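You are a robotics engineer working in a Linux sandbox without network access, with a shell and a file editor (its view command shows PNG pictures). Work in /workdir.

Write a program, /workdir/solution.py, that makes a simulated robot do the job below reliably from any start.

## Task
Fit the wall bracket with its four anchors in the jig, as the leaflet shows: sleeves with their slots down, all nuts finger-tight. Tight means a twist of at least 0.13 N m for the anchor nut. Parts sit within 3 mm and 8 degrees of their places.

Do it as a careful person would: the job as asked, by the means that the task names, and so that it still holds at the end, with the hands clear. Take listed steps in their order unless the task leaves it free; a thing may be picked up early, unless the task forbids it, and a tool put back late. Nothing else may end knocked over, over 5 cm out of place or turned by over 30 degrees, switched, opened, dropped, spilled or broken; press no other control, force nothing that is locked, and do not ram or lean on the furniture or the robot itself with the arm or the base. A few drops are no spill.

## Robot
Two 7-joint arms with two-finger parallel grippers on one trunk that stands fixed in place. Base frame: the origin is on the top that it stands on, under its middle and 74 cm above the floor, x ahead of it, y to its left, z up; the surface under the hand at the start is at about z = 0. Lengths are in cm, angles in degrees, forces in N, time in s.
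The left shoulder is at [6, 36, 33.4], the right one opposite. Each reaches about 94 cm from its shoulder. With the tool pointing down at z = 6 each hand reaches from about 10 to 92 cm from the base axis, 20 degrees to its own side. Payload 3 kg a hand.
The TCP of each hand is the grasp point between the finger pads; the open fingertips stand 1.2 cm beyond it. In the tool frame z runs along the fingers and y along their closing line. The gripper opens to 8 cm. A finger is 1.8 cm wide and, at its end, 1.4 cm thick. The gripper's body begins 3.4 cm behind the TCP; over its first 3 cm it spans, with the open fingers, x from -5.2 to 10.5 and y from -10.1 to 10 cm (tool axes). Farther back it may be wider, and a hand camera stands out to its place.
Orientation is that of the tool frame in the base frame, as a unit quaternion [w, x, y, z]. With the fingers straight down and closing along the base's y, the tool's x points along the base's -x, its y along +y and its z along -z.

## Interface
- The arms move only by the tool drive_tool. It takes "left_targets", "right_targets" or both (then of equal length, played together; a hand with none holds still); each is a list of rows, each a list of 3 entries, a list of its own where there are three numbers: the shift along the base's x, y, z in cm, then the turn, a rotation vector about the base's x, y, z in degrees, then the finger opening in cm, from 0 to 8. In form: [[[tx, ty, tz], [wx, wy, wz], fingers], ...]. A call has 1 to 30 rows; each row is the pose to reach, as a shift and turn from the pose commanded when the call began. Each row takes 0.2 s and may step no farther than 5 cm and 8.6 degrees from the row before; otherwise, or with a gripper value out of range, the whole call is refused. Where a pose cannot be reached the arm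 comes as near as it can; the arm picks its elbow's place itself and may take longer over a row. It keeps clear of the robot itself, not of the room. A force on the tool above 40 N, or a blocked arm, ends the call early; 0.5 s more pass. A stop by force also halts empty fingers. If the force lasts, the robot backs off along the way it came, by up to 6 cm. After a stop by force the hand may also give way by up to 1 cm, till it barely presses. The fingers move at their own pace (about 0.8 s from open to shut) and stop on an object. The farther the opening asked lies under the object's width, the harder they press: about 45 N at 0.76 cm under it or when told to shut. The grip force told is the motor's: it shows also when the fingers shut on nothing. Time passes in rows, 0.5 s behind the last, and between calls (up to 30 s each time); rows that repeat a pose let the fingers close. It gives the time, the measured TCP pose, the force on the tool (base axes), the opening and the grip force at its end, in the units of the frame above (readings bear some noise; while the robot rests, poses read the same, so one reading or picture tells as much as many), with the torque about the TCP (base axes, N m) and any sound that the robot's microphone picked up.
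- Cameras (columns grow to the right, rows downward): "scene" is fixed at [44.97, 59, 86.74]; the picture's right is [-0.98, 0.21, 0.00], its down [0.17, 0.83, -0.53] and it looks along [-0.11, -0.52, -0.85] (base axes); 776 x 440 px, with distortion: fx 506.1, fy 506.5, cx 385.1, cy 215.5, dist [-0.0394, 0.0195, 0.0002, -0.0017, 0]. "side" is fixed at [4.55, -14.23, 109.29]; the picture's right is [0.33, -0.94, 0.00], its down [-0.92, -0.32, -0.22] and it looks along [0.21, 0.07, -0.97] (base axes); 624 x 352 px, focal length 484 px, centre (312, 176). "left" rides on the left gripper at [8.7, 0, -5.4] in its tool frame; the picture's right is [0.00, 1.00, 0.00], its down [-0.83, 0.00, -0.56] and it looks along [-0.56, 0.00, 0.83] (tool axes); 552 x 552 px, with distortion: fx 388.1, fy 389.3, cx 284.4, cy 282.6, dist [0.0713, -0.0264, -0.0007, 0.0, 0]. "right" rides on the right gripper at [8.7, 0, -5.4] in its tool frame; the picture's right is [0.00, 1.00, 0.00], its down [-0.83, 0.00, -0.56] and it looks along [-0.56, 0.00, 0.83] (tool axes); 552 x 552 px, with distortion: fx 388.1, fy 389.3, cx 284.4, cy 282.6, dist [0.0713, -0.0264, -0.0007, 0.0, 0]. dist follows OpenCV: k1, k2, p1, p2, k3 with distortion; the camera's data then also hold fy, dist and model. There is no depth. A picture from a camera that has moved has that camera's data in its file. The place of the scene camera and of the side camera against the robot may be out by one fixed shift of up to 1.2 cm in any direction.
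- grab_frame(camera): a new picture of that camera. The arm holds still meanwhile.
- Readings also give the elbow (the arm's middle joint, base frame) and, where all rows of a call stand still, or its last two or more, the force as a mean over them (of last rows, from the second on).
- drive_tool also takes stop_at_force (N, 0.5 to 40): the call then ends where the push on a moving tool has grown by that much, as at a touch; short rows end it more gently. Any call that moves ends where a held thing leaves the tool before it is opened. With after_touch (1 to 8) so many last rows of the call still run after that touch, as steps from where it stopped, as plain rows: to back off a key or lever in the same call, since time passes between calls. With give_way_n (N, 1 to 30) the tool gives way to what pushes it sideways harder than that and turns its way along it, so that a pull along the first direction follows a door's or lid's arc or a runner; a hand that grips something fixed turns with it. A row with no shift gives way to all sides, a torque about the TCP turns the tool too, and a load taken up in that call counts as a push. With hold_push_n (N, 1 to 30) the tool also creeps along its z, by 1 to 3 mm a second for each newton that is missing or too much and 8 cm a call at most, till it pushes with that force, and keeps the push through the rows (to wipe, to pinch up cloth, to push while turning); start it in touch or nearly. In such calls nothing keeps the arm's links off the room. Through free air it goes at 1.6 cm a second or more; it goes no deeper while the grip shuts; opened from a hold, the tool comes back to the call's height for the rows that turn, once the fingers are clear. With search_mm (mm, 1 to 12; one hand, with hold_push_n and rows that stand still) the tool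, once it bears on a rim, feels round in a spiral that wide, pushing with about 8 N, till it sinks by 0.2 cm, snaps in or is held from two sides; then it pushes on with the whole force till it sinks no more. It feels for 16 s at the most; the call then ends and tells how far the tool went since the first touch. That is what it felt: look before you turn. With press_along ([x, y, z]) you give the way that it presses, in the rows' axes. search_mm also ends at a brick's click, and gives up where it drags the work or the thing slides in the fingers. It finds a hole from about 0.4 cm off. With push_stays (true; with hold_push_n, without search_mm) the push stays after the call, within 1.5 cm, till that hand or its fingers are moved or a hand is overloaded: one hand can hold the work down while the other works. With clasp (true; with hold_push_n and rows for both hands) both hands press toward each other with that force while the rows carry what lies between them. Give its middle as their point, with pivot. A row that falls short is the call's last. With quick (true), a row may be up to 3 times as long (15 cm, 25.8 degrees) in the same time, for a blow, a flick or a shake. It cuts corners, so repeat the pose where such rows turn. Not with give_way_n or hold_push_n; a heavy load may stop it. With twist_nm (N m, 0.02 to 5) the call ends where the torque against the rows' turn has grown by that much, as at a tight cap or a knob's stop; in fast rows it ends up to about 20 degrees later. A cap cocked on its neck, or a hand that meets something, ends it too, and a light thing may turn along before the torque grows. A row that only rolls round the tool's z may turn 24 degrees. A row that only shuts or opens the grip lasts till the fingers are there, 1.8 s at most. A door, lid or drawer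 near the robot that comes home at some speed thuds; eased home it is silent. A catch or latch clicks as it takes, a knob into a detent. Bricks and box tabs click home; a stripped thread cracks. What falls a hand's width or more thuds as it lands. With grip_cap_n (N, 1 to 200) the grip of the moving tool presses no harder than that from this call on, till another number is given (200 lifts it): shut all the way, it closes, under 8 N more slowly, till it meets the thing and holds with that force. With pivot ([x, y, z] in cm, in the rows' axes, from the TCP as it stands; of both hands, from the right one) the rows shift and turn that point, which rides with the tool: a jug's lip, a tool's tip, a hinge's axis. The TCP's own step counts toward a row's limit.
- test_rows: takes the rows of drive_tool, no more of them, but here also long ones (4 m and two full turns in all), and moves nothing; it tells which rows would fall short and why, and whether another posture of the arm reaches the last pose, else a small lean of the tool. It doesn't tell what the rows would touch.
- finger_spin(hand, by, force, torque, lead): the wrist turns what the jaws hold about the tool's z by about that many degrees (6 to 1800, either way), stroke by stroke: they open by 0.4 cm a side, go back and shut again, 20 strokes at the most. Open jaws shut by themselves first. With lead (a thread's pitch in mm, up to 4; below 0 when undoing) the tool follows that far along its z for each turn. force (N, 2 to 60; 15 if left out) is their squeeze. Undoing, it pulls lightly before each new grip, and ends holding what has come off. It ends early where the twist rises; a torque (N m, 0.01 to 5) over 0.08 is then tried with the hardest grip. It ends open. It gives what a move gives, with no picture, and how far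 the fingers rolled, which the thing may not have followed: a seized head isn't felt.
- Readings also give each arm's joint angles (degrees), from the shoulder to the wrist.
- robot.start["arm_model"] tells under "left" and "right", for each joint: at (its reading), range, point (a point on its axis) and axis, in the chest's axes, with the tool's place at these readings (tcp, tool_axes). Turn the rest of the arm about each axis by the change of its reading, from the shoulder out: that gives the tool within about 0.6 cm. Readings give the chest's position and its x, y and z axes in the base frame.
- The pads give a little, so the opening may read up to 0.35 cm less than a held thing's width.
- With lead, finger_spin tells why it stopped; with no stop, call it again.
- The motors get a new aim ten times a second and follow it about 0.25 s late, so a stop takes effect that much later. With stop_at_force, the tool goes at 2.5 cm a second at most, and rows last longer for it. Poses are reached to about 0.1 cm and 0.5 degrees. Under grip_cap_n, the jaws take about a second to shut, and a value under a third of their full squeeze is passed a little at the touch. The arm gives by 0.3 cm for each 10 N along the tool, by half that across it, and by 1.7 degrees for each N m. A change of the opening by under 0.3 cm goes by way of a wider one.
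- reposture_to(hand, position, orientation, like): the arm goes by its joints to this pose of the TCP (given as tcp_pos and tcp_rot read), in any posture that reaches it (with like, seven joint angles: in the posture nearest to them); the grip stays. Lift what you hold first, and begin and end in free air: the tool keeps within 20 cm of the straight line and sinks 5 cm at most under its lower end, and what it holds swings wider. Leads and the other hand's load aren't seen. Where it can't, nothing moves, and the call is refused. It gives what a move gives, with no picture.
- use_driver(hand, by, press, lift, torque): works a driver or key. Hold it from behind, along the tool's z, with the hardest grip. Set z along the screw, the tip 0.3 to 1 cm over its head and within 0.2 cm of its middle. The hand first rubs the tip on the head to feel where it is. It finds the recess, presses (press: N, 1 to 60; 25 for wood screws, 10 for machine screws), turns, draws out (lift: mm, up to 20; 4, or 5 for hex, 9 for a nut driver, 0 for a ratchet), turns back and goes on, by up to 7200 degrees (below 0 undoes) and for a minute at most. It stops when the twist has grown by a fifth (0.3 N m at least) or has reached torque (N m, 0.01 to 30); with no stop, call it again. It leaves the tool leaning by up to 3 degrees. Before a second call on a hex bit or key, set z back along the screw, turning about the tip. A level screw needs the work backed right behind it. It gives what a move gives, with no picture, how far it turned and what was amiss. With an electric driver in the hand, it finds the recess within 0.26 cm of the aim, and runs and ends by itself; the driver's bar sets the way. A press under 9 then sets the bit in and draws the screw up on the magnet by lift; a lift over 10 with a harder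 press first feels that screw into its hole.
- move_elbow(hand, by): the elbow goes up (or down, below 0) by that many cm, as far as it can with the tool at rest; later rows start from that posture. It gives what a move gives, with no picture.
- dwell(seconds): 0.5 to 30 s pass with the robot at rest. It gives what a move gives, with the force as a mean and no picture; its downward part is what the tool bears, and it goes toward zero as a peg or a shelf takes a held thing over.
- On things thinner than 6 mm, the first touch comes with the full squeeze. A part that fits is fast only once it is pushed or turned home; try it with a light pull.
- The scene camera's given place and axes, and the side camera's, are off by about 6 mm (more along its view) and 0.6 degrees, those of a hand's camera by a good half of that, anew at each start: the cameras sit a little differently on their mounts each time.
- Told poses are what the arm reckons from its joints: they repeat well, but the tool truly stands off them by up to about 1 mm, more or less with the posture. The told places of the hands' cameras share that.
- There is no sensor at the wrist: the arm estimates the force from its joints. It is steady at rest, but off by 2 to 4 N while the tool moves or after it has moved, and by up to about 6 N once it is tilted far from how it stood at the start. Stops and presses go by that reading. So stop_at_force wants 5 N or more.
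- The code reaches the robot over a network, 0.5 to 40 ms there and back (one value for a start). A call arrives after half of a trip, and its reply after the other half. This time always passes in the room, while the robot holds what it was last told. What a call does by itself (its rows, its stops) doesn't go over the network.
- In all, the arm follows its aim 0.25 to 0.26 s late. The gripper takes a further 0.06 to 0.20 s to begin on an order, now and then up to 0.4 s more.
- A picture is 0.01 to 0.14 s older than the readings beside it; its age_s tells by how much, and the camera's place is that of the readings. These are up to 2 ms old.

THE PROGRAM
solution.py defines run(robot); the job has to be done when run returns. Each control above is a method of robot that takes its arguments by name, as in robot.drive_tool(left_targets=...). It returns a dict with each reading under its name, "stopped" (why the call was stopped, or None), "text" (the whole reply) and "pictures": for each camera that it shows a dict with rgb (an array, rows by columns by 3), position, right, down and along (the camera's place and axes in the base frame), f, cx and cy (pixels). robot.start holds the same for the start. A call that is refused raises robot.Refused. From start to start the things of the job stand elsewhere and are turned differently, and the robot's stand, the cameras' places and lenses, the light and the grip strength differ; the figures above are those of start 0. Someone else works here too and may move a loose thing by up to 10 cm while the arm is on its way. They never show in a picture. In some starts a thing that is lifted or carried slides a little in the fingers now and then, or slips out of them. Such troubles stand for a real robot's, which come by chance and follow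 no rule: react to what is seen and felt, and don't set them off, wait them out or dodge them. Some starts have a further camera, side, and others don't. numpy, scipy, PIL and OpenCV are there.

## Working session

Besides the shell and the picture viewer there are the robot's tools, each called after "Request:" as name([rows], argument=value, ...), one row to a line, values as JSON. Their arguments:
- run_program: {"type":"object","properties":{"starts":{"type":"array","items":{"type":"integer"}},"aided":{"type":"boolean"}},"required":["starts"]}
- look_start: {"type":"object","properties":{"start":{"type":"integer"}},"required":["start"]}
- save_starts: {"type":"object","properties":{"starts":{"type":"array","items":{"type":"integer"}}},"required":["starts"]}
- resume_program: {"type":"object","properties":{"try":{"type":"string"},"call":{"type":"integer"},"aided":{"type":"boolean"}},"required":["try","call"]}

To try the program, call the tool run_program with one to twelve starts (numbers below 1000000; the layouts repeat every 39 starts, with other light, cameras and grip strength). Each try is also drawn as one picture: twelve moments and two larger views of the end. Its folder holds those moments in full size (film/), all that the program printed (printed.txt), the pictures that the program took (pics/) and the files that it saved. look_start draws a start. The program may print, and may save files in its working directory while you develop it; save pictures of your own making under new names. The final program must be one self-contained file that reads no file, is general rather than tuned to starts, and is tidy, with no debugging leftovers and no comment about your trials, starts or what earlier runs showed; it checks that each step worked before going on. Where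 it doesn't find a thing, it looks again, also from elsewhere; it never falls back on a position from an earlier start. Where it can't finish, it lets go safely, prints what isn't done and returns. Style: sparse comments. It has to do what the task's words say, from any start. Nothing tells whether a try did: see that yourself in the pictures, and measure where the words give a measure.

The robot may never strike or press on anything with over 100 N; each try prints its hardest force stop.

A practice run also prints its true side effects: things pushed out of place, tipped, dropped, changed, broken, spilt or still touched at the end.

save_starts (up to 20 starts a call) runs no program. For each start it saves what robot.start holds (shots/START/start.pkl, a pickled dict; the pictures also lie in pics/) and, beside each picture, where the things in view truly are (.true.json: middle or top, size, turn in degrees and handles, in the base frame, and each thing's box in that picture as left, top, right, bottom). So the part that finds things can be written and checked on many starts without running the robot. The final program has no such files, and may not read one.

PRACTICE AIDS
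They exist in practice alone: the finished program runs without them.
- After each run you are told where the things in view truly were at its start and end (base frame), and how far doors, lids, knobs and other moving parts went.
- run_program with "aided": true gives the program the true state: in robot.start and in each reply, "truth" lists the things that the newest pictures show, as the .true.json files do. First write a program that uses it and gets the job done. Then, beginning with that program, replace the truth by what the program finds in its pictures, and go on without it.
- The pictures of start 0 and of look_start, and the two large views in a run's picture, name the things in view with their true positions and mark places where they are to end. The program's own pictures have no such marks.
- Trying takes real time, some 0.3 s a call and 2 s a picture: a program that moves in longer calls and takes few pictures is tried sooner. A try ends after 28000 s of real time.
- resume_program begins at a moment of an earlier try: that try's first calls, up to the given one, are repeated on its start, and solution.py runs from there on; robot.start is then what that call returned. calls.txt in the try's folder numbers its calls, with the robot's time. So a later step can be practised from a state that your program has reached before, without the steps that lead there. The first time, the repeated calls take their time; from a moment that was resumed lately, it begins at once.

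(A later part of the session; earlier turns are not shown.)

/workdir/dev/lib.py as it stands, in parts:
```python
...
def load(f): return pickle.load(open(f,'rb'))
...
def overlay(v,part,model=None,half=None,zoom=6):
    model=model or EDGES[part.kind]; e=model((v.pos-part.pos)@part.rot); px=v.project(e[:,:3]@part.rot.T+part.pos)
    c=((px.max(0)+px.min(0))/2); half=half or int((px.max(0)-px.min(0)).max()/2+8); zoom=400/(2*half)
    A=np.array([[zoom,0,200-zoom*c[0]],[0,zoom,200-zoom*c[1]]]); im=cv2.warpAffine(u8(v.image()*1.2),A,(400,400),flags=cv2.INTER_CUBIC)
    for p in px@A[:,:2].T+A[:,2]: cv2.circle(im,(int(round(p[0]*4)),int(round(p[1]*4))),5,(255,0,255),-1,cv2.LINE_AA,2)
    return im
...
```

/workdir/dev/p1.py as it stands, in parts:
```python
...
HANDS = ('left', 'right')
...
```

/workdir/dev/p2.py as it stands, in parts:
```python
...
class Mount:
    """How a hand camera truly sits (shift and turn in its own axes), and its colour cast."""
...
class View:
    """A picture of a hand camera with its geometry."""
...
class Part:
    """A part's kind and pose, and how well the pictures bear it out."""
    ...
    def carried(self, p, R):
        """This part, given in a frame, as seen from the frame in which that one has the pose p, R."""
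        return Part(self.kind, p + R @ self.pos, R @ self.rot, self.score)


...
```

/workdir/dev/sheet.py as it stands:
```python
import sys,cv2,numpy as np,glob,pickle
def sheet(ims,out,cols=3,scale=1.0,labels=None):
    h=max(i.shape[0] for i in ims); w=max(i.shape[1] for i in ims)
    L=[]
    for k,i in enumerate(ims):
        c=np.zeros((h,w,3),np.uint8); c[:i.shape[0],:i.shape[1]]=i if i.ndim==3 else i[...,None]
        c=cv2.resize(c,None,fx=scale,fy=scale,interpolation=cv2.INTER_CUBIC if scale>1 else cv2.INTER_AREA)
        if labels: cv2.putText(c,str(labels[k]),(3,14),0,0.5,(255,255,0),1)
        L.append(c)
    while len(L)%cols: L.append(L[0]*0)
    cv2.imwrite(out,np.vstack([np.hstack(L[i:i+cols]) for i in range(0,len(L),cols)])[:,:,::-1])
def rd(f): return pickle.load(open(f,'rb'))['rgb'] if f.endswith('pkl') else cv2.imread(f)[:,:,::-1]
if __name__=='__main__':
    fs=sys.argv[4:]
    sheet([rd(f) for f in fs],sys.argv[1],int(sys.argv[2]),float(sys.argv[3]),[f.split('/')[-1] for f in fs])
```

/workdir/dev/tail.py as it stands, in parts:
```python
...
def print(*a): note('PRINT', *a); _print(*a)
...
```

```bash
cd /workdir/runs/015_start203; grep -a "POSTURE\|REFUSED" log.txt | cut -c1-150; python3 - <<'E'
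import pickle,re,collections
o=pickle.load(open('probe.pkl','rb'))
T=collections.defaultdict(list)
for n,q,yaw,b,z,t in o:
    m=re.search(r'row (\d): ([^;]*); short by ([\d.]+) cm',t)
    T[(yaw,b,z)].append('%s%5.1f%s'%('' if m and m.group(1)=='2' else '!',6+float(m.group(3)) if m else -1,'' if m and 'other' in m.group(2) else '?'))
for k,v in T.items(): print(k,*v,sep='\t')
print(o[3][-1])
E
```

```text
POSTURE b50 True [-48.6 -38.2  -1.2 141.3  -0.7  77.1   0.7] [28.45 62.78 41.98]
POSTURE b100 True [-96.2 -10.   -3.4 115.1  -0.6  75.    0.7] [-2.66 85.89 43.24]
POSTURE b150 True [-144.6  -10.2   -4.9  115.1   -1.1   75.     0.9] [-37.79  61.32  43.26]
  REFUSED reposture_to it found no way there; nothing moved
POSTURE b0 False [-144.5  -10.2   -5.   115.1   -1.1   75.     0.9] [-37.8   61.32  43.26]
(0, 20, 10)	! 13.4?	! 14.0?	! 13.3?	! 13.4?
(0, 20, 16)	! 13.4?	! 14.7	! 13.2?	! 13.3?
(0, 20, 22)	! 13.8?	! 13.7?	! 13.6?	! 13.7?
(0, 0, 10)	 24.0	 20.4?	 19.8?	 19.8?
(0, 0, 16)	 24.0	 21.6	 16.8	 16.8
(0, 0, 22)	 21.6	 25.8	 19.2	 19.2
(0, -30, 10)	 20.4?	 20.1?	 20.1?	 20.1?
(0, -30, 16)	 19.2	 17.2	 16.9	 16.9
(0, -30, 22)	 24.0	 22.2	 17.2	 17.1
(0, -60, 10)	 20.2?	 20.2?	 20.2?	 20.2?
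(0, -60, 16)	 19.9	 16.5	 18.4	 18.4
(0, -60, 22)	 25.0	 18.6	 18.3	 18.3
(90, 20, 10)	! 13.4?	! 14.0?	! 13.4?	! 13.5?
(90, 20, 16)	! 13.2?	! 14.7	! 13.2?	! 13.3?
(90, 20, 22)	! 13.5?	! 13.7?	! 13.7?	! 13.7?
(90, 0, 10)	 24.0	 19.2	 15.5?	 15.6?
(90, 0, 16)	 24.0	 21.6	 14.4	 14.4
(90, 0, 22)	 20.4	 20.4	 15.5	 15.6
(90, -30, 10)	 19.2	 16.8	 16.5	 16.5
(90, -30, 16)	 19.0	 17.1	 13.2	 13.2
(90, -30, 22)	 19.2	 17.4	 13.0	 13.0
(90, -60, 10)	 19.2	 15.4?	 15.4?	 15.4?
(90, -60, 16)	 19.3	 13.0	 13.7	 13.7
(90, -60, 22)	 19.3	 13.9	 13.7	 13.7
(-90, 20, 10)	! 13.4?	! 14.0?	! 13.4?	! 13.5?
(-90, 20, 16)	! 13.2?	! 14.6	! 13.3?	! 13.4?
(-90, 20, 22)	! 13.6?	! 13.7?	! 13.7?	! 13.8?
(-90, 0, 10)	 24.0	 20.4	 19.4?	 19.4?
(-90, 0, 16)	 25.2	 22.8	 16.8	 16.8
(-90, 0, 22)	 21.6	 22.5	 18.0	 18.0
(-90, -30, 10)	 20.2?	 19.6?	 19.6?	 19.6?
(-90, -30, 16)	 20.4	 17.2	 17.7	 17.7
(-90, -30, 22)	 21.9	 19.6	 16.5	 16.3
(-90, -60, 10)	 19.8?	 19.8?	 19.8?	 19.9?
(-90, -60, 16)	 19.5	 16.9	 19.2	 19.2
(-90, -60, 22)	 22.8	 18.0	 19.2	 19.0
(-170, 20, 10)	! 13.9?	! 13.9?	! 13.9?	! 13.9?
(-170, 20, 16)	! 14.0?	! 14.0?	! 14.0?	! 14.0?
(-170, 20, 22)	! 14.2?	! 14.1?	! 14.2?	! 14.2?
(-170, 0, 10)	 24.0	 20.3?	 20.0?	 19.8?
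(-170, 0, 16)	 24.0	 21.6	 16.2	 16.2
(-170, 0, 22)	 20.4	 24.9	 18.9	 18.9
(-170, -30, 10)	 21.6	 20.1?	 20.2?	 20.2?
(-170, -30, 16)	 20.4	 17.7	 16.8	 16.8
(-170, -30, 22)	 23.2	 21.7	 16.5	 16.5
(-170, -60, 10)	 20.4?	 20.4?	 20.4?	 20.4?
(-170, -60, 16)	 20.7	 16.5	 18.3	 18.3
(-170, -60, 22)	 24.1	 18.0	 18.7	 18.7
right hand would fall short: row 2 (row 2: the arm would meet the other arm; short by 18.0 cm and 0.0 degrees; no clear posture reaches the last pose from here)
```

```bash
cd /workdir; ls shots | wc -l; ls shots/39 shots/39/pics; python3 - <<'E'
import glob,cv2,numpy as np
fs=sorted(glob.glob('runs/01[0-4]_*/film/00_*.png'))
print(len(fs))
fs=fs[::max(1,len(fs)//20)][:20]
ims=[cv2.resize(cv2.imread(f),(400,225)) for f in fs]
while len(ims)%4: ims.append(ims[0]*0)
cv2.imwrite('dev/v.png',np.vstack([np.hstack(ims[i:i+4]) for i in range(0,len(ims),4)]))
E
```

```text
40
shots/39:
pics
start.pkl

shots/39/pics:
000_left.json
000_left.png
000_left.true.json
000_right.json
000_right.png
000_right.true.json
000_scene.json
000_scene.png
000_scene.true.json
000_side.json
000_side.png
000_side.true.json
27
```

View /workdir/dev/v.png

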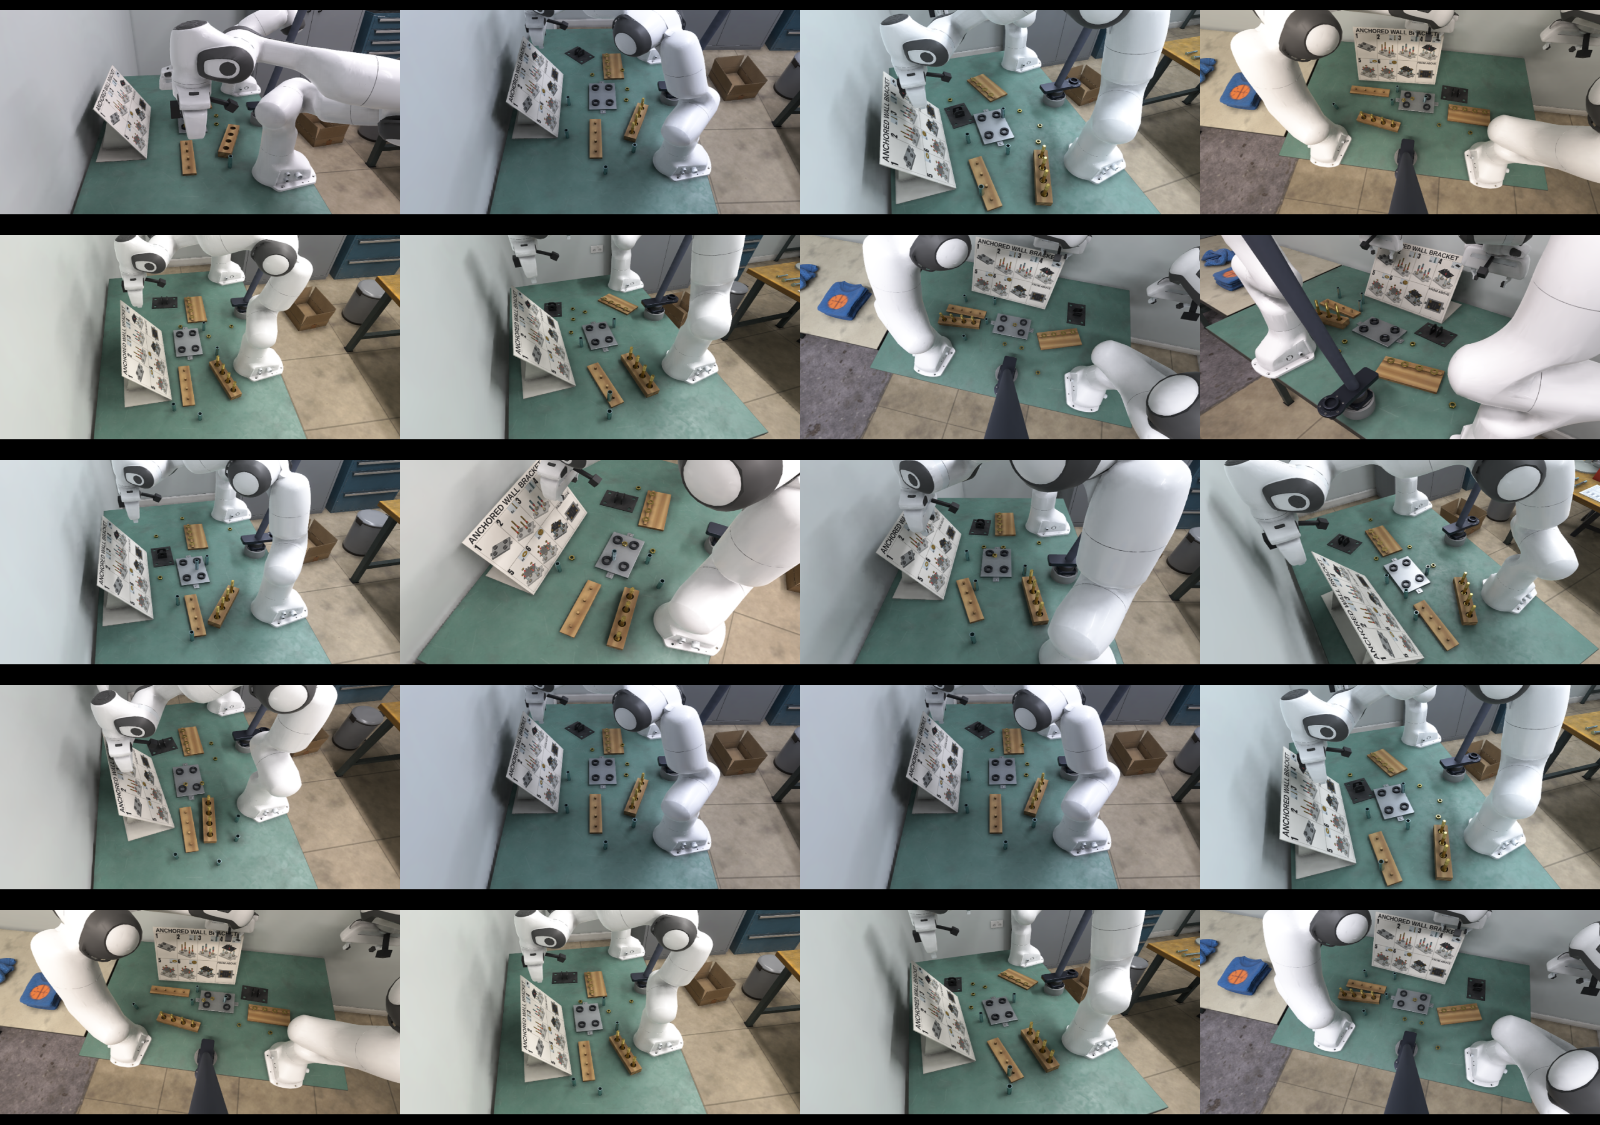

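```bash
cd /workdir/runs; grep -av "^  call\|^cpu\|REFUSED" 014_start200/log.txt | cut -c1-230 | sed -n 4,75p
```

```text
survey [53.49 29.67  0.    2.  ] {'washers': array([25.19, -6.43, -0.18, -0.39]), 'pegs': array([35.59, 43.47, -0.22,  0.02]), 'rack': array([18.77, 42.9 , -0.14, 16.19])} <bolt [16.65 50.03  5.81] y0 t0 s0.60> <bolt [20.82 35.7  
CHECKPOINT 0 advance bolt call 67 clock 101.1
pick left <nut [34.43  6.3   0.44] y14 t0 s0.73> yaw -56 pitch 0 cost 2.67 [ 46.25  -1.81  -0.01 154.31  -0.    27.5  -10.07]
  test every row is in reach
    TRUTH nut [34.3, 6.3, 0.5] y-104 t180
  seen <nut [34.32  6.32  0.44] y16 t0 s0.68> [-0.11  0.02 -0.  ]
    TRUTH nut [34.3, 6.3, 0.5] y-104 t180
  seen <nut [34.3   6.33  0.39] y17 t0 s0.60> [-0.13  0.03 -0.05]
    TRUTH nut [34.3, 6.3, 13.4] y-104 t180
  in fingers nut [-0.    0.01  0.01  0.05  1.19 -0.66] 0.53 grid [0. 0. 0. 0. 2. 0.]
set aside nut [36.06 -0.    1.5 ] pitch -1
CHECKPOINT 1 advance bolt call 83 clock 132.6
pick right <bolt [20.82 35.7   5.85] y0 t0 s0.54> yaw -192 pitch -20 cost 1.91 [  72.14   40.92    2.28   76.4    20.34   65.62 -103.08]
PRINT Trying again: a pose was out of reach
survey [53.49 29.67  0.    2.  ] {'washers': array([25.24, -6.5 , -0.19, -0.66]), 'pegs': array([35.54, 43.46, -0.12,  0.17]), 'rack': array([18.77, 42.94, -0.13, 16.23])} <bolt [16.72 50.08  5.87] y0 t0 s0.58> <bolt [19.41 40.48 
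CHECKPOINT 2 advance bolt call 121 clock 178.7
pick right <bolt [20.84 35.64  5.87] y-0 t0 s0.47> yaw -168 pitch -20 cost 2.18 [  72.99   47.59    1.22   63.42   16.97   79.18 -122.83]
  test right hand would fall short: row 2, 3 (row 2: the arm would meet the other arm; short by 6.8 cm and 0.0 degrees; no clear posture reaches the last pose from here; it does with the tool turned by [14.0, 3.0, -5.0] degrees ab
CHECKPOINT 3 advance bolt call 126 clock 196.6
pick right <bolt [20.84 35.64  5.87] y-0 t0 s0.47> yaw -24 pitch 30 cost 2.15 [68.31 38.42  4.97 82.99 31.51 59.38 79.59]
PRINT Trying again: a pose was out of reach
survey [53.49 30.    0.    2.  ] {'washers': array([25.22, -6.47, -0.12, -0.56]), 'pegs': array([35.56, 43.5 , -0.25,  0.22]), 'rack': array([18.76, 42.96, -0.15, 16.25])} <bolt [16.72 50.13  5.85] y0 t0 s0.66> <bolt [18.04 45.25 
CHECKPOINT 4 advance bolt call 161 clock 239.1
pick right <bolt [20.78 35.67  5.86] y-0 t0 s0.42> yaw -12 pitch 40 cost 2.79 [66.73 44.76  3.48 72.92 38.83 73.73 66.24]
  test every row is in reach
  seen <bolt [20.37 35.67  5.86] y-0 t0 s0.45> [-0.41 -0.    0.  ]
  seen <bolt [20.74 35.58  5.87] y-0 t0 s0.47> [-0.04 -0.09  0.  ]
  in fingers bolt [ 0.04  0.    0.16 -0.18 11.83  3.94] 0.42 grid [ 0.   0.   0.2  0.  12.   0. ]
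  in fingers bolt [ 0.06 -0.01 -0.48  0.03 18.39 -1.39] 0.42 grid [ 0.2  0.  -0.6  0.  18.   0. ]
  in fingers bolt [  0.     0.    -0.04  -0.15  -1.36 -12.72] 0.17 grid [  0.1   0.   -0.1   0.   -2.  -10. ]
  lowered bolt 0 short -0.34 off [-0.01  0.05]
CHECKPOINT 5 bolt 0 call 181 clock 275.0
  tip 0 [-0.43  0.58  9.4 ] 0.17
  seated? bolt 0 [-0.06 -0.06  0.  ] 0.14 0.2
  tip 0 [-0.37 -0.55  9.4 ] 0.12
  seated? bolt 0 [-0.26  0.14  0.04] 0.11 0.2
  tip 0 [-0.33 -0.59  9.4 ] 0.18
  seated? bolt 0 [-0.26 -0.18 -0.04] 0.11 0.3
  tip 0 [-0.41 -0.6   9.4 ] 0.18
  seated? bolt 0 [-0.26 -0.18 -0.01] 0.1 0.3
PRINT Trying again: a bolt is not in its place
  tip 0 [-0.44 -0.58  9.4 ] 0.19
  seated? bolt 0 [-0.27 -0.25  0.  ] 0.11 0.1
  seated? bolt 1 [-0.22  0.19 -0.02] 0.13 0.3
  seated? bolt 2 [ 0.11  0.31 -0.02] 0.09 0.1
  seated? bolt 3 [ 0.27  0.26 -0.03] 0.13 0.4
survey [53.49 29.67  0.    2.  ] {'washers': array([25.21, -6.58, -0.15, -0.74]), 'pegs': array([35.59, 43.49, -0.16,  0.16]), 'rack': array([18.79, 42.84, -0.19, 16.25])} <bolt [18.08 45.32  5.87] y0 t0 s0.55> <bolt [16.64 50.01 
CHECKPOINT 6 advance bolt call 229 clock 331.9
pick right <bolt [19.47 40.42  5.88] y0 t0 s0.54> yaw -180 pitch -20 cost 2.83 [  74.11   58.03    2.35   46.     17.54   81.6  -108.  ]
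  test right hand would fall short: row 2, 3 (row 2: the arm would meet the other arm; short by 9.1 cm and 0.0 degrees; no clear posture reaches the last pose from here; it does with the tool turned by [20.0, 21.0, -7.0] degrees a
CHECKPOINT 7 advance bolt call 234 clock 352.4
pick right <bolt [35.75 24.15  2.09] y136 t90 s0.39> yaw -224 pitch 42 cost 2.71 [ 77.86  50.2   -2.3   71.07 -33.65  84.2  -48.25]
PRINT Trying again: a pose was out of reach
survey [53.49 29.67  0.    2.  ] {'washers': array([25.17, -6.45, -0.13, -0.31]), 'pegs': array([35.62, 43.44, -0.24,  0.15]), 'rack': array([18.77, 42.92, -0.16, 16.22])} <bolt [16.65 50.02  5.83] y0 t0 s0.59> <bolt [18.06 45.27 
CHECKPOINT 8 advance bolt call 270 clock 394.0
pick left <bolt [16.65 50.02  5.83] y0 t0 s0.59> yaw 48 pitch 40 cost 3.11 [-51.82 -29.02   1.12 165.41  -1.42  83.57  -2.36]
  test every row is in reach
  seen <bolt [16.58 49.99  5.83] y0 t0 s0.61> [-0.07 -0.03  0.  ]
  seen <bolt [16.56 49.97  5.83] y0 t0 s0.60> [-0.09 -0.06  0.  ]
  in fingers bolt [  0.03  -0.     0.07   0.15   9.09 -14.22] 0.43 grid [ -0.2   0.    0.2   0.   10.  -20. ]
  in fingers bolt [  0.05   0.     0.11  -0.06  12.99 -22.17] 0.37 grid [ -0.1   0.    0.2   0.   14.  -20. ]
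  in fingers bolt [ -0.11   0.01  -1.04  -0.22 -18.41 -31.5 ] 0.17 grid [ -0.4   0.   -0.8   0.  -18.  -30. ]
  lowered bolt 0 short -0.29 off [-0.09  0.04]
CHECKPOINT 9 bolt 0 call 293 clock 433.7
  tip 0 [-0.48 -0.17  9.4 ] 0.12
  seated? bolt 0 [-0.13 -0.29 -0.01] 0.07 0.1
  tip 0 [-0.38 -0.26  9.4 ] 0.17
  seated? bolt 0 [-0.15 -0.27  0.01] 0.1 0.1
  tip 0 [-0.18 -0.46  9.4 ] 0.19
  seated? bolt 0 [-0.18 -0.29 -0.01] 0.12 0.1
  tip 0 [-0.18 -0.46  9.4 ] 0.19
  seated? bolt 0 [-0.18 -0.29 -0.01] 0.12 0.1
```

```bash
cd /workdir/runs; grep -a -A32 "CHECKPOINT 4 " 014_start200/log.txt | cut -c1-200;  grep -a -A28 "CHECKPOINT 8 " 014_start200/log.txt | cut -c1-200; ls 014_start200/pics | sed -n '85,100p' | tr '\n' ' '
```

```text
CHECKPOINT 4 advance bolt call 161 clock 239.1
pick right <bolt [20.78 35.67  5.86] y-0 t0 s0.42> yaw -12 pitch 40 cost 2.79 [66.73 44.76  3.48 72.92 38.83 73.73 66.24]
  call right reposture_to 253.0 [20.97 35.68 21.46] 2.55 [2.8, 1.9, -2.2] [66.1 44.9  4.4 72.8 38.2 73.5 66.6] #162 406s 
  test every row is in reach
  call right grab_frame None [20.97 35.68 21.46] 2.55 [2.8, 1.9, -2.2] [66.1 44.9  4.4 72.8 38.2 73.5 66.6] #164 408s 
  seen <bolt [20.37 35.67  5.86] y-0 t0 s0.45> [-0.41 -0.    0.  ]
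  call right drive_tool 254.3 [20.56 35.57 12.84] 2.55 [1.0, 1.0, -2.7] [66.  51.3  5.6 74.1 38.9 66.9 62.2] #165 410s 
  call right grab_frame None [20.56 35.57 12.84] 2.55 [1.0, 1.0, -2.7] [66.  51.3  5.6 74.1 38.9 66.9 62.2] #166 412s 
  seen <bolt [20.74 35.58  5.87] y-0 t0 s0.47> [-0.04 -0.09  0.  ]
  call right drive_tool 255.3 [20.93 35.5  12.28] 2.55 [0.8, 1.9, -2.9] [66.  52.1  5.4 73.5 38.5 66.9 61.9] #167 412s 
  call right drive_tool 257.7 [20.99 35.6   9.72] 2.55 [0.1, 1.8, -1.3] [65.7 55.1  5.9 72.  38.7 65.9 60.7] #168 414s 
  call right drive_tool 258.6 [20.99 35.61  9.72] 1.09 [0.2, 1.8, -1.1] [65.6 55.1  5.9 72.  38.7 65.9 60.7] #169 415s 
  call right drive_tool 260.5 [20.94 35.53 21.41] 1.09 [0.6, 2.0, -1.7] [66.3 44.7  4.  73.2 38.6 73.7 66.1] #170 418s 
  call right drive_tool 261.2 [20.98 35.41 24.91] 1.09 [1.7, 2.6, -4.6] [66.  42.4  4.1 72.  37.8 76.6 68.6] #171 420s 
  call right reposture_to 263.6 [35.48 23.   25.08] 1.09 [1.7, 3.2, -2.8] [ 46.1  23.3  10.1 104.   44.4  56.2  70.9] #172 423s 
  call right drive_tool 264.7 [35.57 22.96 21.45] 1.09 [1.3, 1.5, -1.0] [ 46.1  26.3  10.4 104.7  45.5  53.1  68.8] #173 425s 
  call right grab_frame None [35.57 22.96 21.45] 1.09 [1.3, 1.5, -1.0] [ 46.1  26.3  10.4 104.7  45.5  53.1  68.8] #174 427s 
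  in fingers bolt [ 0.04  0.    0.16 -0.18 11.83  3.94] 0.42 grid [ 0.   0.   0.2  0.  12.   0. ]
  call right drive_tool 267.2 [35.58 22.9  21.45] 1.09 [2.1, 0.9, -1.4] [ 52.4  24.1   6.5 106.6  34.4  47.   81.4] #175 432s 
  call right grab_frame None [35.58 22.9  21.45] 1.09 [2.1, 0.9, -1.4] [ 52.4  24.1   6.5 106.6  34.4  47.   81.4] #176 434s 
  in fingers bolt [ 0.06 -0.01 -0.48  0.03 18.39 -1.39] 0.42 grid [ 0.2  0.  -0.6  0.  18.   0. ]
  call right drive_tool 269.1 [35.5  23.05 21.2 ] 1.09 [1.1, 0.0, -0.5] [ 62.1  25.4  -0.6 102.3  12.4  50.6  98.9] #177 437s 
  call right grab_frame None [35.5  23.05 21.2 ] 1.09 [1.1, 0.0, -0.5] [ 62.1  25.4  -0.6 102.3  12.4  50.6  98.9] #178 439s 
  in fingers bolt [  0.     0.    -0.04  -0.15  -1.36 -12.72] 0.17 grid [  0.1   0.   -0.1   0.   -2.  -10. ]
  call right drive_tool 270.6 [35.49 23.06 21.21] 1.09 [0.9, 0.0, -0.5] [ 62.1  25.4  -0.5 102.3  12.4  50.6  98.8] #179 441s 
  call right drive_tool 271.9 [35.46 23.1  11.01] 1.09 [0.8, 1.2, -2.2] [ 61.4  34.8   0.7 103.8  14.   39.7  96.4] #180 443s 
  call right drive_tool 275.0 [35.46 23.11  9.19] 1.09 [1.5, 1.5, -0.4] [ 61.3  36.9   1.  103.4  14.2  38.   96. ] #181 447s 
  lowered bolt 0 short -0.34 off [-0.01  0.05]
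CHECKPOINT 5 bolt 0 call 181 clock 275.0
  call right drive_tool 276.5 [35.46 23.11  9.19] 1.9 [1.2, 1.7, 0.0] [ 61.3  36.9   1.  103.4  14.2  38.   96. ] #182 449s 
  call right drive_tool 277.8 [35.44 23.06 14.26] 1.9 [1.2, 1.0, 0.8] [ 61.5  31.5   0.5 103.9  13.4  42.8  97.2] #183 450s 
  call right grab_frame None [35.44 23.06 14.26] 1.9 [1.2, 1.0, 0.8] [ 61.5  31.5   0.5 103.9  13.4  42.8  97.2] #184 451s 
  tip 0 [-0.43  0.58  9.4 ] 0.17
CHECKPOINT 8 advance bolt call 270 clock 394.0
pick left <bolt [16.65 50.02  5.83] y0 t0 s0.59> yaw 48 pitch 40 cost 3.11 [-51.82 -29.02   1.12 165.41  -1.42  83.57  -2.36]
  call left drive_tool 408.0 [16.82 50.12 21.4 ] 2.58 [-0.7, 0.0, -1.4] [-49.9 -29.3  -0.8 165.5  -2.   83.5  -1.7] #271 672s 
  test every row is in reach
  call left grab_frame None [16.82 50.12 21.4 ] 2.58 [-0.7, 0.0, -1.4] [-49.9 -29.3  -0.8 165.5  -2.   83.5  -1.7] #273 675s 
  seen <bolt [16.58 49.99  5.83] y0 t0 s0.61> [-0.07 -0.03  0.  ]
  call left drive_tool 409.3 [16.7  50.14 12.86] 2.58 [-1.0, 0.4, 0.7] [-49.6 -12.4  -1.6 168.4  -2.4  64.5  -0.9] #274 676s 
  call left grab_frame None [16.7  50.14 12.86] 2.58 [-1.0, 0.4, 0.7] [-49.6 -12.4  -1.6 168.4  -2.4  64.5  -0.9] #275 677s 
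  seen <bolt [16.56 49.97  5.83] y0 t0 s0.60> [-0.09 -0.06  0.  ]
  call left drive_tool 410.3 [16.68 50.1  12.3 ] 2.58 [-1.2, 0.4, 0.2] [-49.6 -11.8  -1.7 168.9  -2.4  62.6  -1. ] #276 678s 
  call left drive_tool 412.6 [16.7  50.15  9.72] 2.58 [-0.5, 0.1, -0.5] [-49.4  -5.4  -1.9 168.7  -2.8  56.5  -1.1] #277 680s 
  call left drive_tool 413.6 [16.7  50.15  9.71] 1.09 [0.0, 0.3, -0.4] [-49.4  -5.4  -1.9 168.7  -2.8  56.5  -1.1] #278 681s 
  call left drive_tool 415.5 [16.68 50.03 21.34] 1.09 [-1.1, 0.3, -1.3] [-50.8 -29.5   0.2 165.8  -1.8  83.4  -2.1] #279 683s 
  call left drive_tool 416.2 [16.66 50.08 25.04] 1.09 [0.4, -0.4, -2.5] [-50.6 -34.4  -0.1 163.1  -1.9  91.   -2.3] #280 685s 
  call left reposture_to 418.9 [35.54 23.27 25.02] 1.09 [0.2, -0.5, -1.3] [ 19.1 -11.2  -7.1 143.7  17.9  83.2  23.1] #281 689s 
  call left drive_tool 419.9 [35.42 23.27 21.4 ] 1.09 [-0.7, -0.6, -1.2] [ 19.3  -7.2  -6.8 145.6  18.7  77.9  20.6] #282 690s 
  call left grab_frame None [35.42 23.27 21.4 ] 1.09 [-0.7, -0.6, -1.2] [ 19.3  -7.2  -6.8 145.6  18.7  77.9  20.6] #283 691s 
  in fingers bolt [  0.03  -0.     0.07   0.15   9.09 -14.22] 0.43 grid [ -0.2   0.    0.2   0.   10.  -20. ]
  call left drive_tool 422.9 [35.49 23.17 21.57] 1.09 [-0.3, 0.7, -0.6] [ 24.9  -9.9  -0.4 146.2  -1.7  74.5  -1.9] #284 696s 
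  call left grab_frame None [35.49 23.17 21.57] 1.09 [-0.3, 0.7, -0.6] [ 24.9  -9.9  -0.4 146.2  -1.7  74.5  -1.9] #285 697s 
  in fingers bolt [  0.05   0.     0.11  -0.06  12.99 -22.17] 0.37 grid [ -0.1   0.    0.2   0.   14.  -20. ]
  call left drive_tool 424.9 [35.42 23.12 21.72] 1.09 [0.3, -0.5, -0.1] [ 22.3 -19.6  -0.9 155.6   4.8  61.2  12.9] #286 701s 
  call left grab_frame None [35.42 23.12 21.72] 1.09 [0.3, -0.5, -0.1] [ 22.3 -19.6  -0.9 155.6   4.8  61.2  12.9] #287 702s 
  in fingers bolt [ -0.11   0.01  -1.04  -0.22 -18.41 -31.5 ] 0.17 grid [ -0.4   0.   -0.8   0.  -18.  -30. ]
  call left drive_tool 426.5 [35.55 23.21 21.77] 1.09 [1.1, 0.5, 0.5] [ 22.2 -19.2  -1.  155.1   4.8  61.8  12.7] #288 705s 
  call left drive_tool 427.9 [35.43 23.24 11.35] 1.09 [0.0, -0.5, 0.6] [ 22.6  -3.1  -0.9 159.    7.8  41.4   9.8] #289 707s 
  call left drive_tool 428.8 [35.54 23.25 11.44] 1.09 [-0.5, 0.8, -0.7] [ 22.5  -3.1  -0.9 158.8   7.8  41.6   9.8] #290 708s 
  call left drive_tool 429.7 [35.53 23.2  11.39] 1.09 [-0.4, -0.1, 0.0] [ 22.6  -3.   -0.9 158.8   7.8  41.5   9.8] #291 709s 
  call left drive_tool 430.6 [35.41 23.22 11.35] 1.09 [1.0, -0.5, -1.8] [ 22.6  -3.1  -0.9 159.    7.8  41.4   9.8] #292 711s 
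125_left.json 125_left.png 127_left.json 127_left.png 129_left.json 129_left.png 131_left.json 131_left.png 133_left.json 133_left.png 136_left.json 136_left.png 138_left.json 138_left.png 140_left.json 140_left.png 
```

```bash
cd /workdir/dev; ls ../runs/014_start200/pics | grep png | tr '\n' ' ' | cut -c1-1500; python3 - <<'E'
from lib import *
r=load('../runs/014_start200/record.pkl')
for i,p in enumerate(r['pics']):
    if p['held']: print(i,p['call'],p['hand'],p['held'][0],p['held'][1],p['held'][2][:,2],[ (t['name'],t['centre'],t['tilt']) for t in (p['truth'] or []) if 'bolt' in t['name'] and t['centre'][2]>8])
E
```

```text
000_left.png 000_right.png 000_scene.png 000_side.png 006_left.png 008_left.png 011_left.png 013_left.png 015_left.png 018_left.png 021_left.png 023_left.png 027_right.png 030_right.png 032_right.png 034_right.png 037_right.png 040_right.png 042_right.png 045_right.png 049_right.png 051_right.png 053_right.png 056_right.png 060_left.png 062_left.png 064_left.png 066_left.png 069_left.png 071_left.png 073_left.png 075_left.png 078_left.png 080_left.png 086_left.png 088_left.png 094_left.png 112_right.png 115_right.png 117_right.png 119_right.png 123_left.png 125_left.png 127_left.png 129_left.png 131_left.png 133_left.png 136_left.png 138_left.png 140_left.png 142_left.png 158_right.png 160_right.png 162_right.png 164_right.png 166_right.png 168_right.png 172_left.png 174_left.png 176_left.png 178_left.png 180_left.png 182_left.png 184_left.png 187_left.png 192_right.png 194_right.png 202_right.png 205_right.png 207_right.png 213_right.png 217_right.png 219_right.png 221_right.png 224_right.png 226_right.png 229_right.png 232_right.png 234_right.png 236_right.png 238_right.png 240_right.png 242_right.png 246_left.png 248_left.png 250_left.png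 252_left.png 254_left.png 256_left.png 258_left.png 260_left.png 276_right.png 278_right.png 280_right.png 282_right.png 285_left.png 287_left.png 290_left.png 292_left.png 294_left.png 296_left.png 298_left.png 300_left.png 302_left.png 304_left.png 309_left.png 311_left.png 319_left.png 321_left.png 323_left.png 333_left.png 335_left.pn
32 78 left nut [-0.02  0.    1.48] [ 0. -0. -1.] []
63 174 right bolt [-5.35 -0.    6.69] [ 0.64 -0.   -0.77] []
64 176 right bolt [-3.89  0.02  7.81] [ 0.47 -0.   -0.88] []
65 178 right bolt [-1.32  0.01  8.18] [ 0.17 -0.   -0.99] []
103 283 left bolt [-5.3  -0.01  6.75] [ 0.64  0.   -0.77] []
104 285 left bolt [-4.19 -0.03  7.58] [ 0.51  0.   -0.86] []
105 287 left bolt [-2.43 -0.02  8.46] [ 0.31  0.   -0.95] []
129 355 right bolt [-6.16 -0.07  5.92] [ 0.74  0.   -0.67] []
130 357 right bolt [-5.18 -0.03  6.44] [ 0.63  0.   -0.78] []
131 359 right bolt [-3.49 -0.    7.56] [ 0.43 -0.   -0.9 ] []
132 361 right bolt [-1.09 -0.    8.36] [ 0.16 -0.01 -0.99] []
133 363 right bolt [-1.09 -0.    8.36] [ 0.16 -0.01 -0.99] []
150 417 left bolt [ 5.65 -0.    6.4 ] [-0.77  0.   -0.64] []
151 419 left bolt [ 5.72 -0.01  6.49] [-0.77  0.   -0.64] []
152 421 left bolt [ 5.67 -0.03  6.52] [-0.77  0.   -0.64] []
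153 423 left bolt [ 5.71 -0.02  6.5 ] [-0.77  0.   -0.64] []
154 425 left bolt [ 5.69 -0.02  6.54] [-0.76  0.   -0.65] []
171 479 right bolt [-0.02  0.03  8.65] [ 0.  0. -1.] []
172 487 right bolt [-0.18 -0.05  8.62] [ 0.02  0.   -1.  ] []
173 492 right bolt [-1.31 -0.07  8.89] [ 0.16  0.   -0.99] []
174 497 right bolt [-1.32 -0.07  8.89] [ 0.16  0.   -0.99] []
175 502 right bolt [-1.06 -0.07  8.55] [ 0.13  0.   -0.99] []
176 509 right bolt [-1.06 -0.06  8.53] [ 0.14  0.   -0.99] []
193 562 right bolt [-0.01 -0.05  8.66] [ 0. -0. -1.] []
194 564 right bolt [-0.34 -0.08  9.03] [ 0.05  0.   -1.  ] []
```

```bash
cd /workdir/dev; cat >> lib.py <<'E'
def runview(run,i,state=-1):
    r=load(f'/workdir/runs/{run}/record.pkl'); p=r['pics'][i]; st=r['states'][state][1]
    fs=sorted([f for f in glob.glob(f'/workdir/runs/{run}/pics/*.png') if not os.path.basename(f).startswith('000_')],key=lambda f:int(os.path.basename(f).split('_')[0]))
    M=Mount(); a=st['arms'][HANDS.index(p['hand'])]; M.offset,M.gain=a['offset'],a['gain']
    v=View(dict(p['pic'],rgb=cv2.imread(fs[i])[...,::-1].copy()),p['tcp'],p['gap'],M); v.rec=p; v.file=fs[i]; v.state=st
    return v
def tiles(ims,n=4,f='/workdir/dev/v.png'):
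    ims=list(ims)
    while len(ims)%n: ims.append(ims[0]*0)
    cv2.imwrite(f,np.vstack([np.hstack(ims[i:i+n]) for i in range(0,len(ims),n)])[...,::-1])
E
python3 - <<'E'
from lib import *
ims=[]
for i in (63,64,103,129,150,171,172,173):
    v=runview('014_start200',i); h=Part(*v.rec['held']); print(v.file)
    ims.append(overlay(v,h.carried(v.tcp,v.rot),half=110))
tiles(ims)
E
sed -n 1,140p p2.py
```

```text
/workdir/runs/014_start200/pics/202_right.png
/workdir/runs/014_start200/pics/205_right.png
/workdir/runs/014_start200/pics/319_left.png
/workdir/runs/014_start200/pics/395_right.png
/workdir/runs/014_start200/pics/460_left.png
/workdir/runs/014_start200/pics/524_right.png
/workdir/runs/014_start200/pics/533_right.png
/workdir/runs/014_start200/pics/538_right.png


CAMERA_AT = np.array([8.68, 0.0, -5.42])
CAMERA_AXES = np.array([[0, -0.8263, -0.5632], [1, 0, 0], [0, -0.5632, 0.8263]])
TABLE_COLOUR = np.array([88.0, 125.0, 114.0])


class Mount:
    """How a hand camera truly sits (shift and turn in its own axes), and its colour cast."""

    def __init__(self):
        self.offset = np.zeros(6)
        self.gain = np.ones(3, np.float32)


class View:
    """A picture of a hand camera with its geometry."""

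    def __init__(self, picture, tcp, gap, mount):
        self.rgb, self.tcp, self.gap, self.mount = picture['rgb'], tcp, gap, mount
        told = np.array([picture['right'], picture['down'], picture['along']]).T
        self.rot = Rotation.from_matrix(told @ CAMERA_AXES.T).as_matrix()
        self.focal = np.array([picture['f'], picture.get('fy', picture['f'])])
        self.centre = np.array([picture['cx'], picture['cy']])
        self.dist = np.array(picture.get('dist', np.zeros(5)), float)
        self.size = np.array(self.rgb.shape[1::-1])
        self.update()

    def update(self):
        told = self.rot @ CAMERA_AXES
        self.pos = self.tcp + self.rot @ CAMERA_AT + told @ self.mount.offset[:3]
        self.axes = told @ turn(self.mount.offset[3:], 1)

    def project(self, points):
        q = (points - self.pos) @ self.axes
        x, y = (np.clip(q[..., k] / np.maximum(q[..., 2], 0.5), -1.2, 1.2) for k in (0, 1))
        r, (k1, k2, p1, p2) = x * x + y * y, self.dist[:4]
        g = 1 + k1 * r + k2 * r * r
        bent = [x * g + 2 * p1 * x * y + p2 * (r + 2 * x * x), y * g + p1 * (r + 2 * y * y) + 2 * p2 * x * y]
        return np.stack(bent, -1) * self.focal + self.centre

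    def image(self):
        return self.rgb.astype(np.float32) * self.mount.gain

    def open_area(self, pad=0.45):
        """Mask of the pixels that the fingers leave free."""
        mask = np.ones(self.size[::-1], np.uint8)
        for side in (-1, 1):
            inner = self.gap / 2 - pad / 2
            for span in (((1.0 + pad, inner, 1.7 + pad), (-0.9, inner, 1.7 + pad)),
                         ((-0.4, inner + 0.8, 1.0 + pad), (-3.4, inner + 0.8, 2.4 + pad))):
                corners = [[x, side * (y0 + y), z] for z, y0, w in span for y in (0, w) for x in (-1.0, 1.0)]
                pixels = self.project(self.tcp + np.array(corners) @ self.rot.T)
                cv2.fillConvexPoly(mask, cv2.convexHull(pixels.astype(np.int32)), 0)
        mask[[0, 1, -2, -1]] = mask[:, [0, 1, -2, -1]] = 0
        return mask

    def flatten(self, grid, z):
        """The picture as seen from above on the level z, and where it holds."""
        coarse = self.project(np.dstack([grid.coarse, np.full(grid.coarse.shape[:2], z)])).astype(np.float32)
        pixels = cv2.resize(coarse, None, fx=grid.STRIDE, fy=grid.STRIDE)[grid.crop]
        valid = cv2.remap(self.open_area(), pixels, None, cv2.INTER_NEAREST)
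        return cv2.remap(self.image(), pixels, None, cv2.INTER_LINEAR), valid


class Grid:
    """A raster on the table: rows along x, columns along y."""
    STRIDE = 8

    def __init__(self, low, high, scale):
        self.low, self.scale = np.array(low, float), scale
        self.shape = tuple(np.ceil((np.array(high) - low) * scale).astype(int))
        n, k = self.STRIDE, [np.arange(-1, s // self.STRIDE + 2) for s in self.shape]
        self.coarse = self.place(np.dstack(np.meshgrid(*k, indexing='ij')) * n + (n - 1) / 2)
        self.crop = np.s_[n:n + self.shape[0], n:n + self.shape[1]]

    def place(self, cell):
        return self.low + np.asarray(cell) / self.scale

    def places(self):
        return self.place(np.moveaxis(np.indices(self.shape), 0, -1))

    def cell(self, p):
        return (np.asarray(p)[..., :2] - self.low) * self.scale

    def read(self, raster, p):
        return map_coordinates(raster, np.moveaxis(self.cell(p), -1, 0), order=1)


def balance(views):
    """Sets a camera's colour gain by the table's green."""
    pixels = np.concatenate([v.rgb[:380:4, ::4].reshape(-1, 3) for v in views]).astype(np.float32) + 1
    green = (pixels[:, 1] + pixels[:, 2]) / 2 / pixels[:, 0]
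    table = pixels[(green > np.percentile(green, 60)) & (green < np.percentile(green, 95))]
    views[0].mount.gain = (TABLE_COLOUR / np.median(table, 0)).astype(np.float32)


# Part sizes. A part's own z runs along its axis, from its lower end as it is fitted.
DECK, RAIL = 1.2, 2.0
JIG_HALF, SOCKET_RADIUS, SOCKET_TOP = np.array([6.1, 8.88]), 1.84, 2.2
CORNERS = np.array([[3.2, 5.2, 0], [3.2, -5.2, 0], [-3.2, 5.2, 0], [-3.2, -5.2, 0]])
PLATE_HALF, PLATE_TOP, LUG_TOP = np.array([4.8, 7.0]), 0.4, 4.6
LENGTH = {'bolt': 9.4, 'sleeve': 6.0, 'bracket': LUG_TOP, 'washer': 0.25, 'nut': 1.0}
RADIUS = {'bolt': 0.6, 'sleeve': 0.8, 'bracket': 1.65, 'washer': 1.3, 'nut': 0.95}
SEAT = {'bolt': DECK, 'sleeve': 2.8, 'bracket': 8.8, 'washer': 9.2, 'nut': 9.45}
TIP = DECK + LENGTH['bolt']


def edge(points, along, outward, sign):
    """Edge samples; sign is 1 where the outer side is the brighter one, 0 where that is unknown."""
    n = len(points)
    return np.c_[points, np.broadcast_to(along, (n, 3)), np.broadcast_to(outward, (n, 3)), np.broadcast_to(sign, n)]


def line(a, b, outward, sign=0, n=8):
    a, b = np.array(a, float), np.array(b, float)
    return edge(a + np.outer((np.arange(n) + 0.5) / n, b - a), unit(b - a), outward, sign)


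def around(n, start=0.0):
    angle = np.radians(start + np.arange(n) * 360 / n)
    return np.c_[np.cos(angle), np.sin(angle), np.zeros(n)]


def circle(radius, z, sign=0, n=32, centre=(0, 0, 0)):
    out = around(n)
    return edge(out * radius + at_height(centre, z), np.cross(UP, out), out, sign)


def faces(edges, eye, by=0.0):
    """Which edge samples lie on the side that is turned to the eye."""
    return (unit(eye - edges[:, :3]) * edges[:, 6:9]).sum(1) > by


def rim(radius, low, high, eye, sign=0, n=32, centre=(0, 0, 0)):
    """The two arcs that bound a cylinder as seen from above."""
    top, foot = circle(radius, high, sign, n, centre), circle(radius, low, sign, n, centre)
    return np.where(faces(top, eye)[:, None], foot, top)
```

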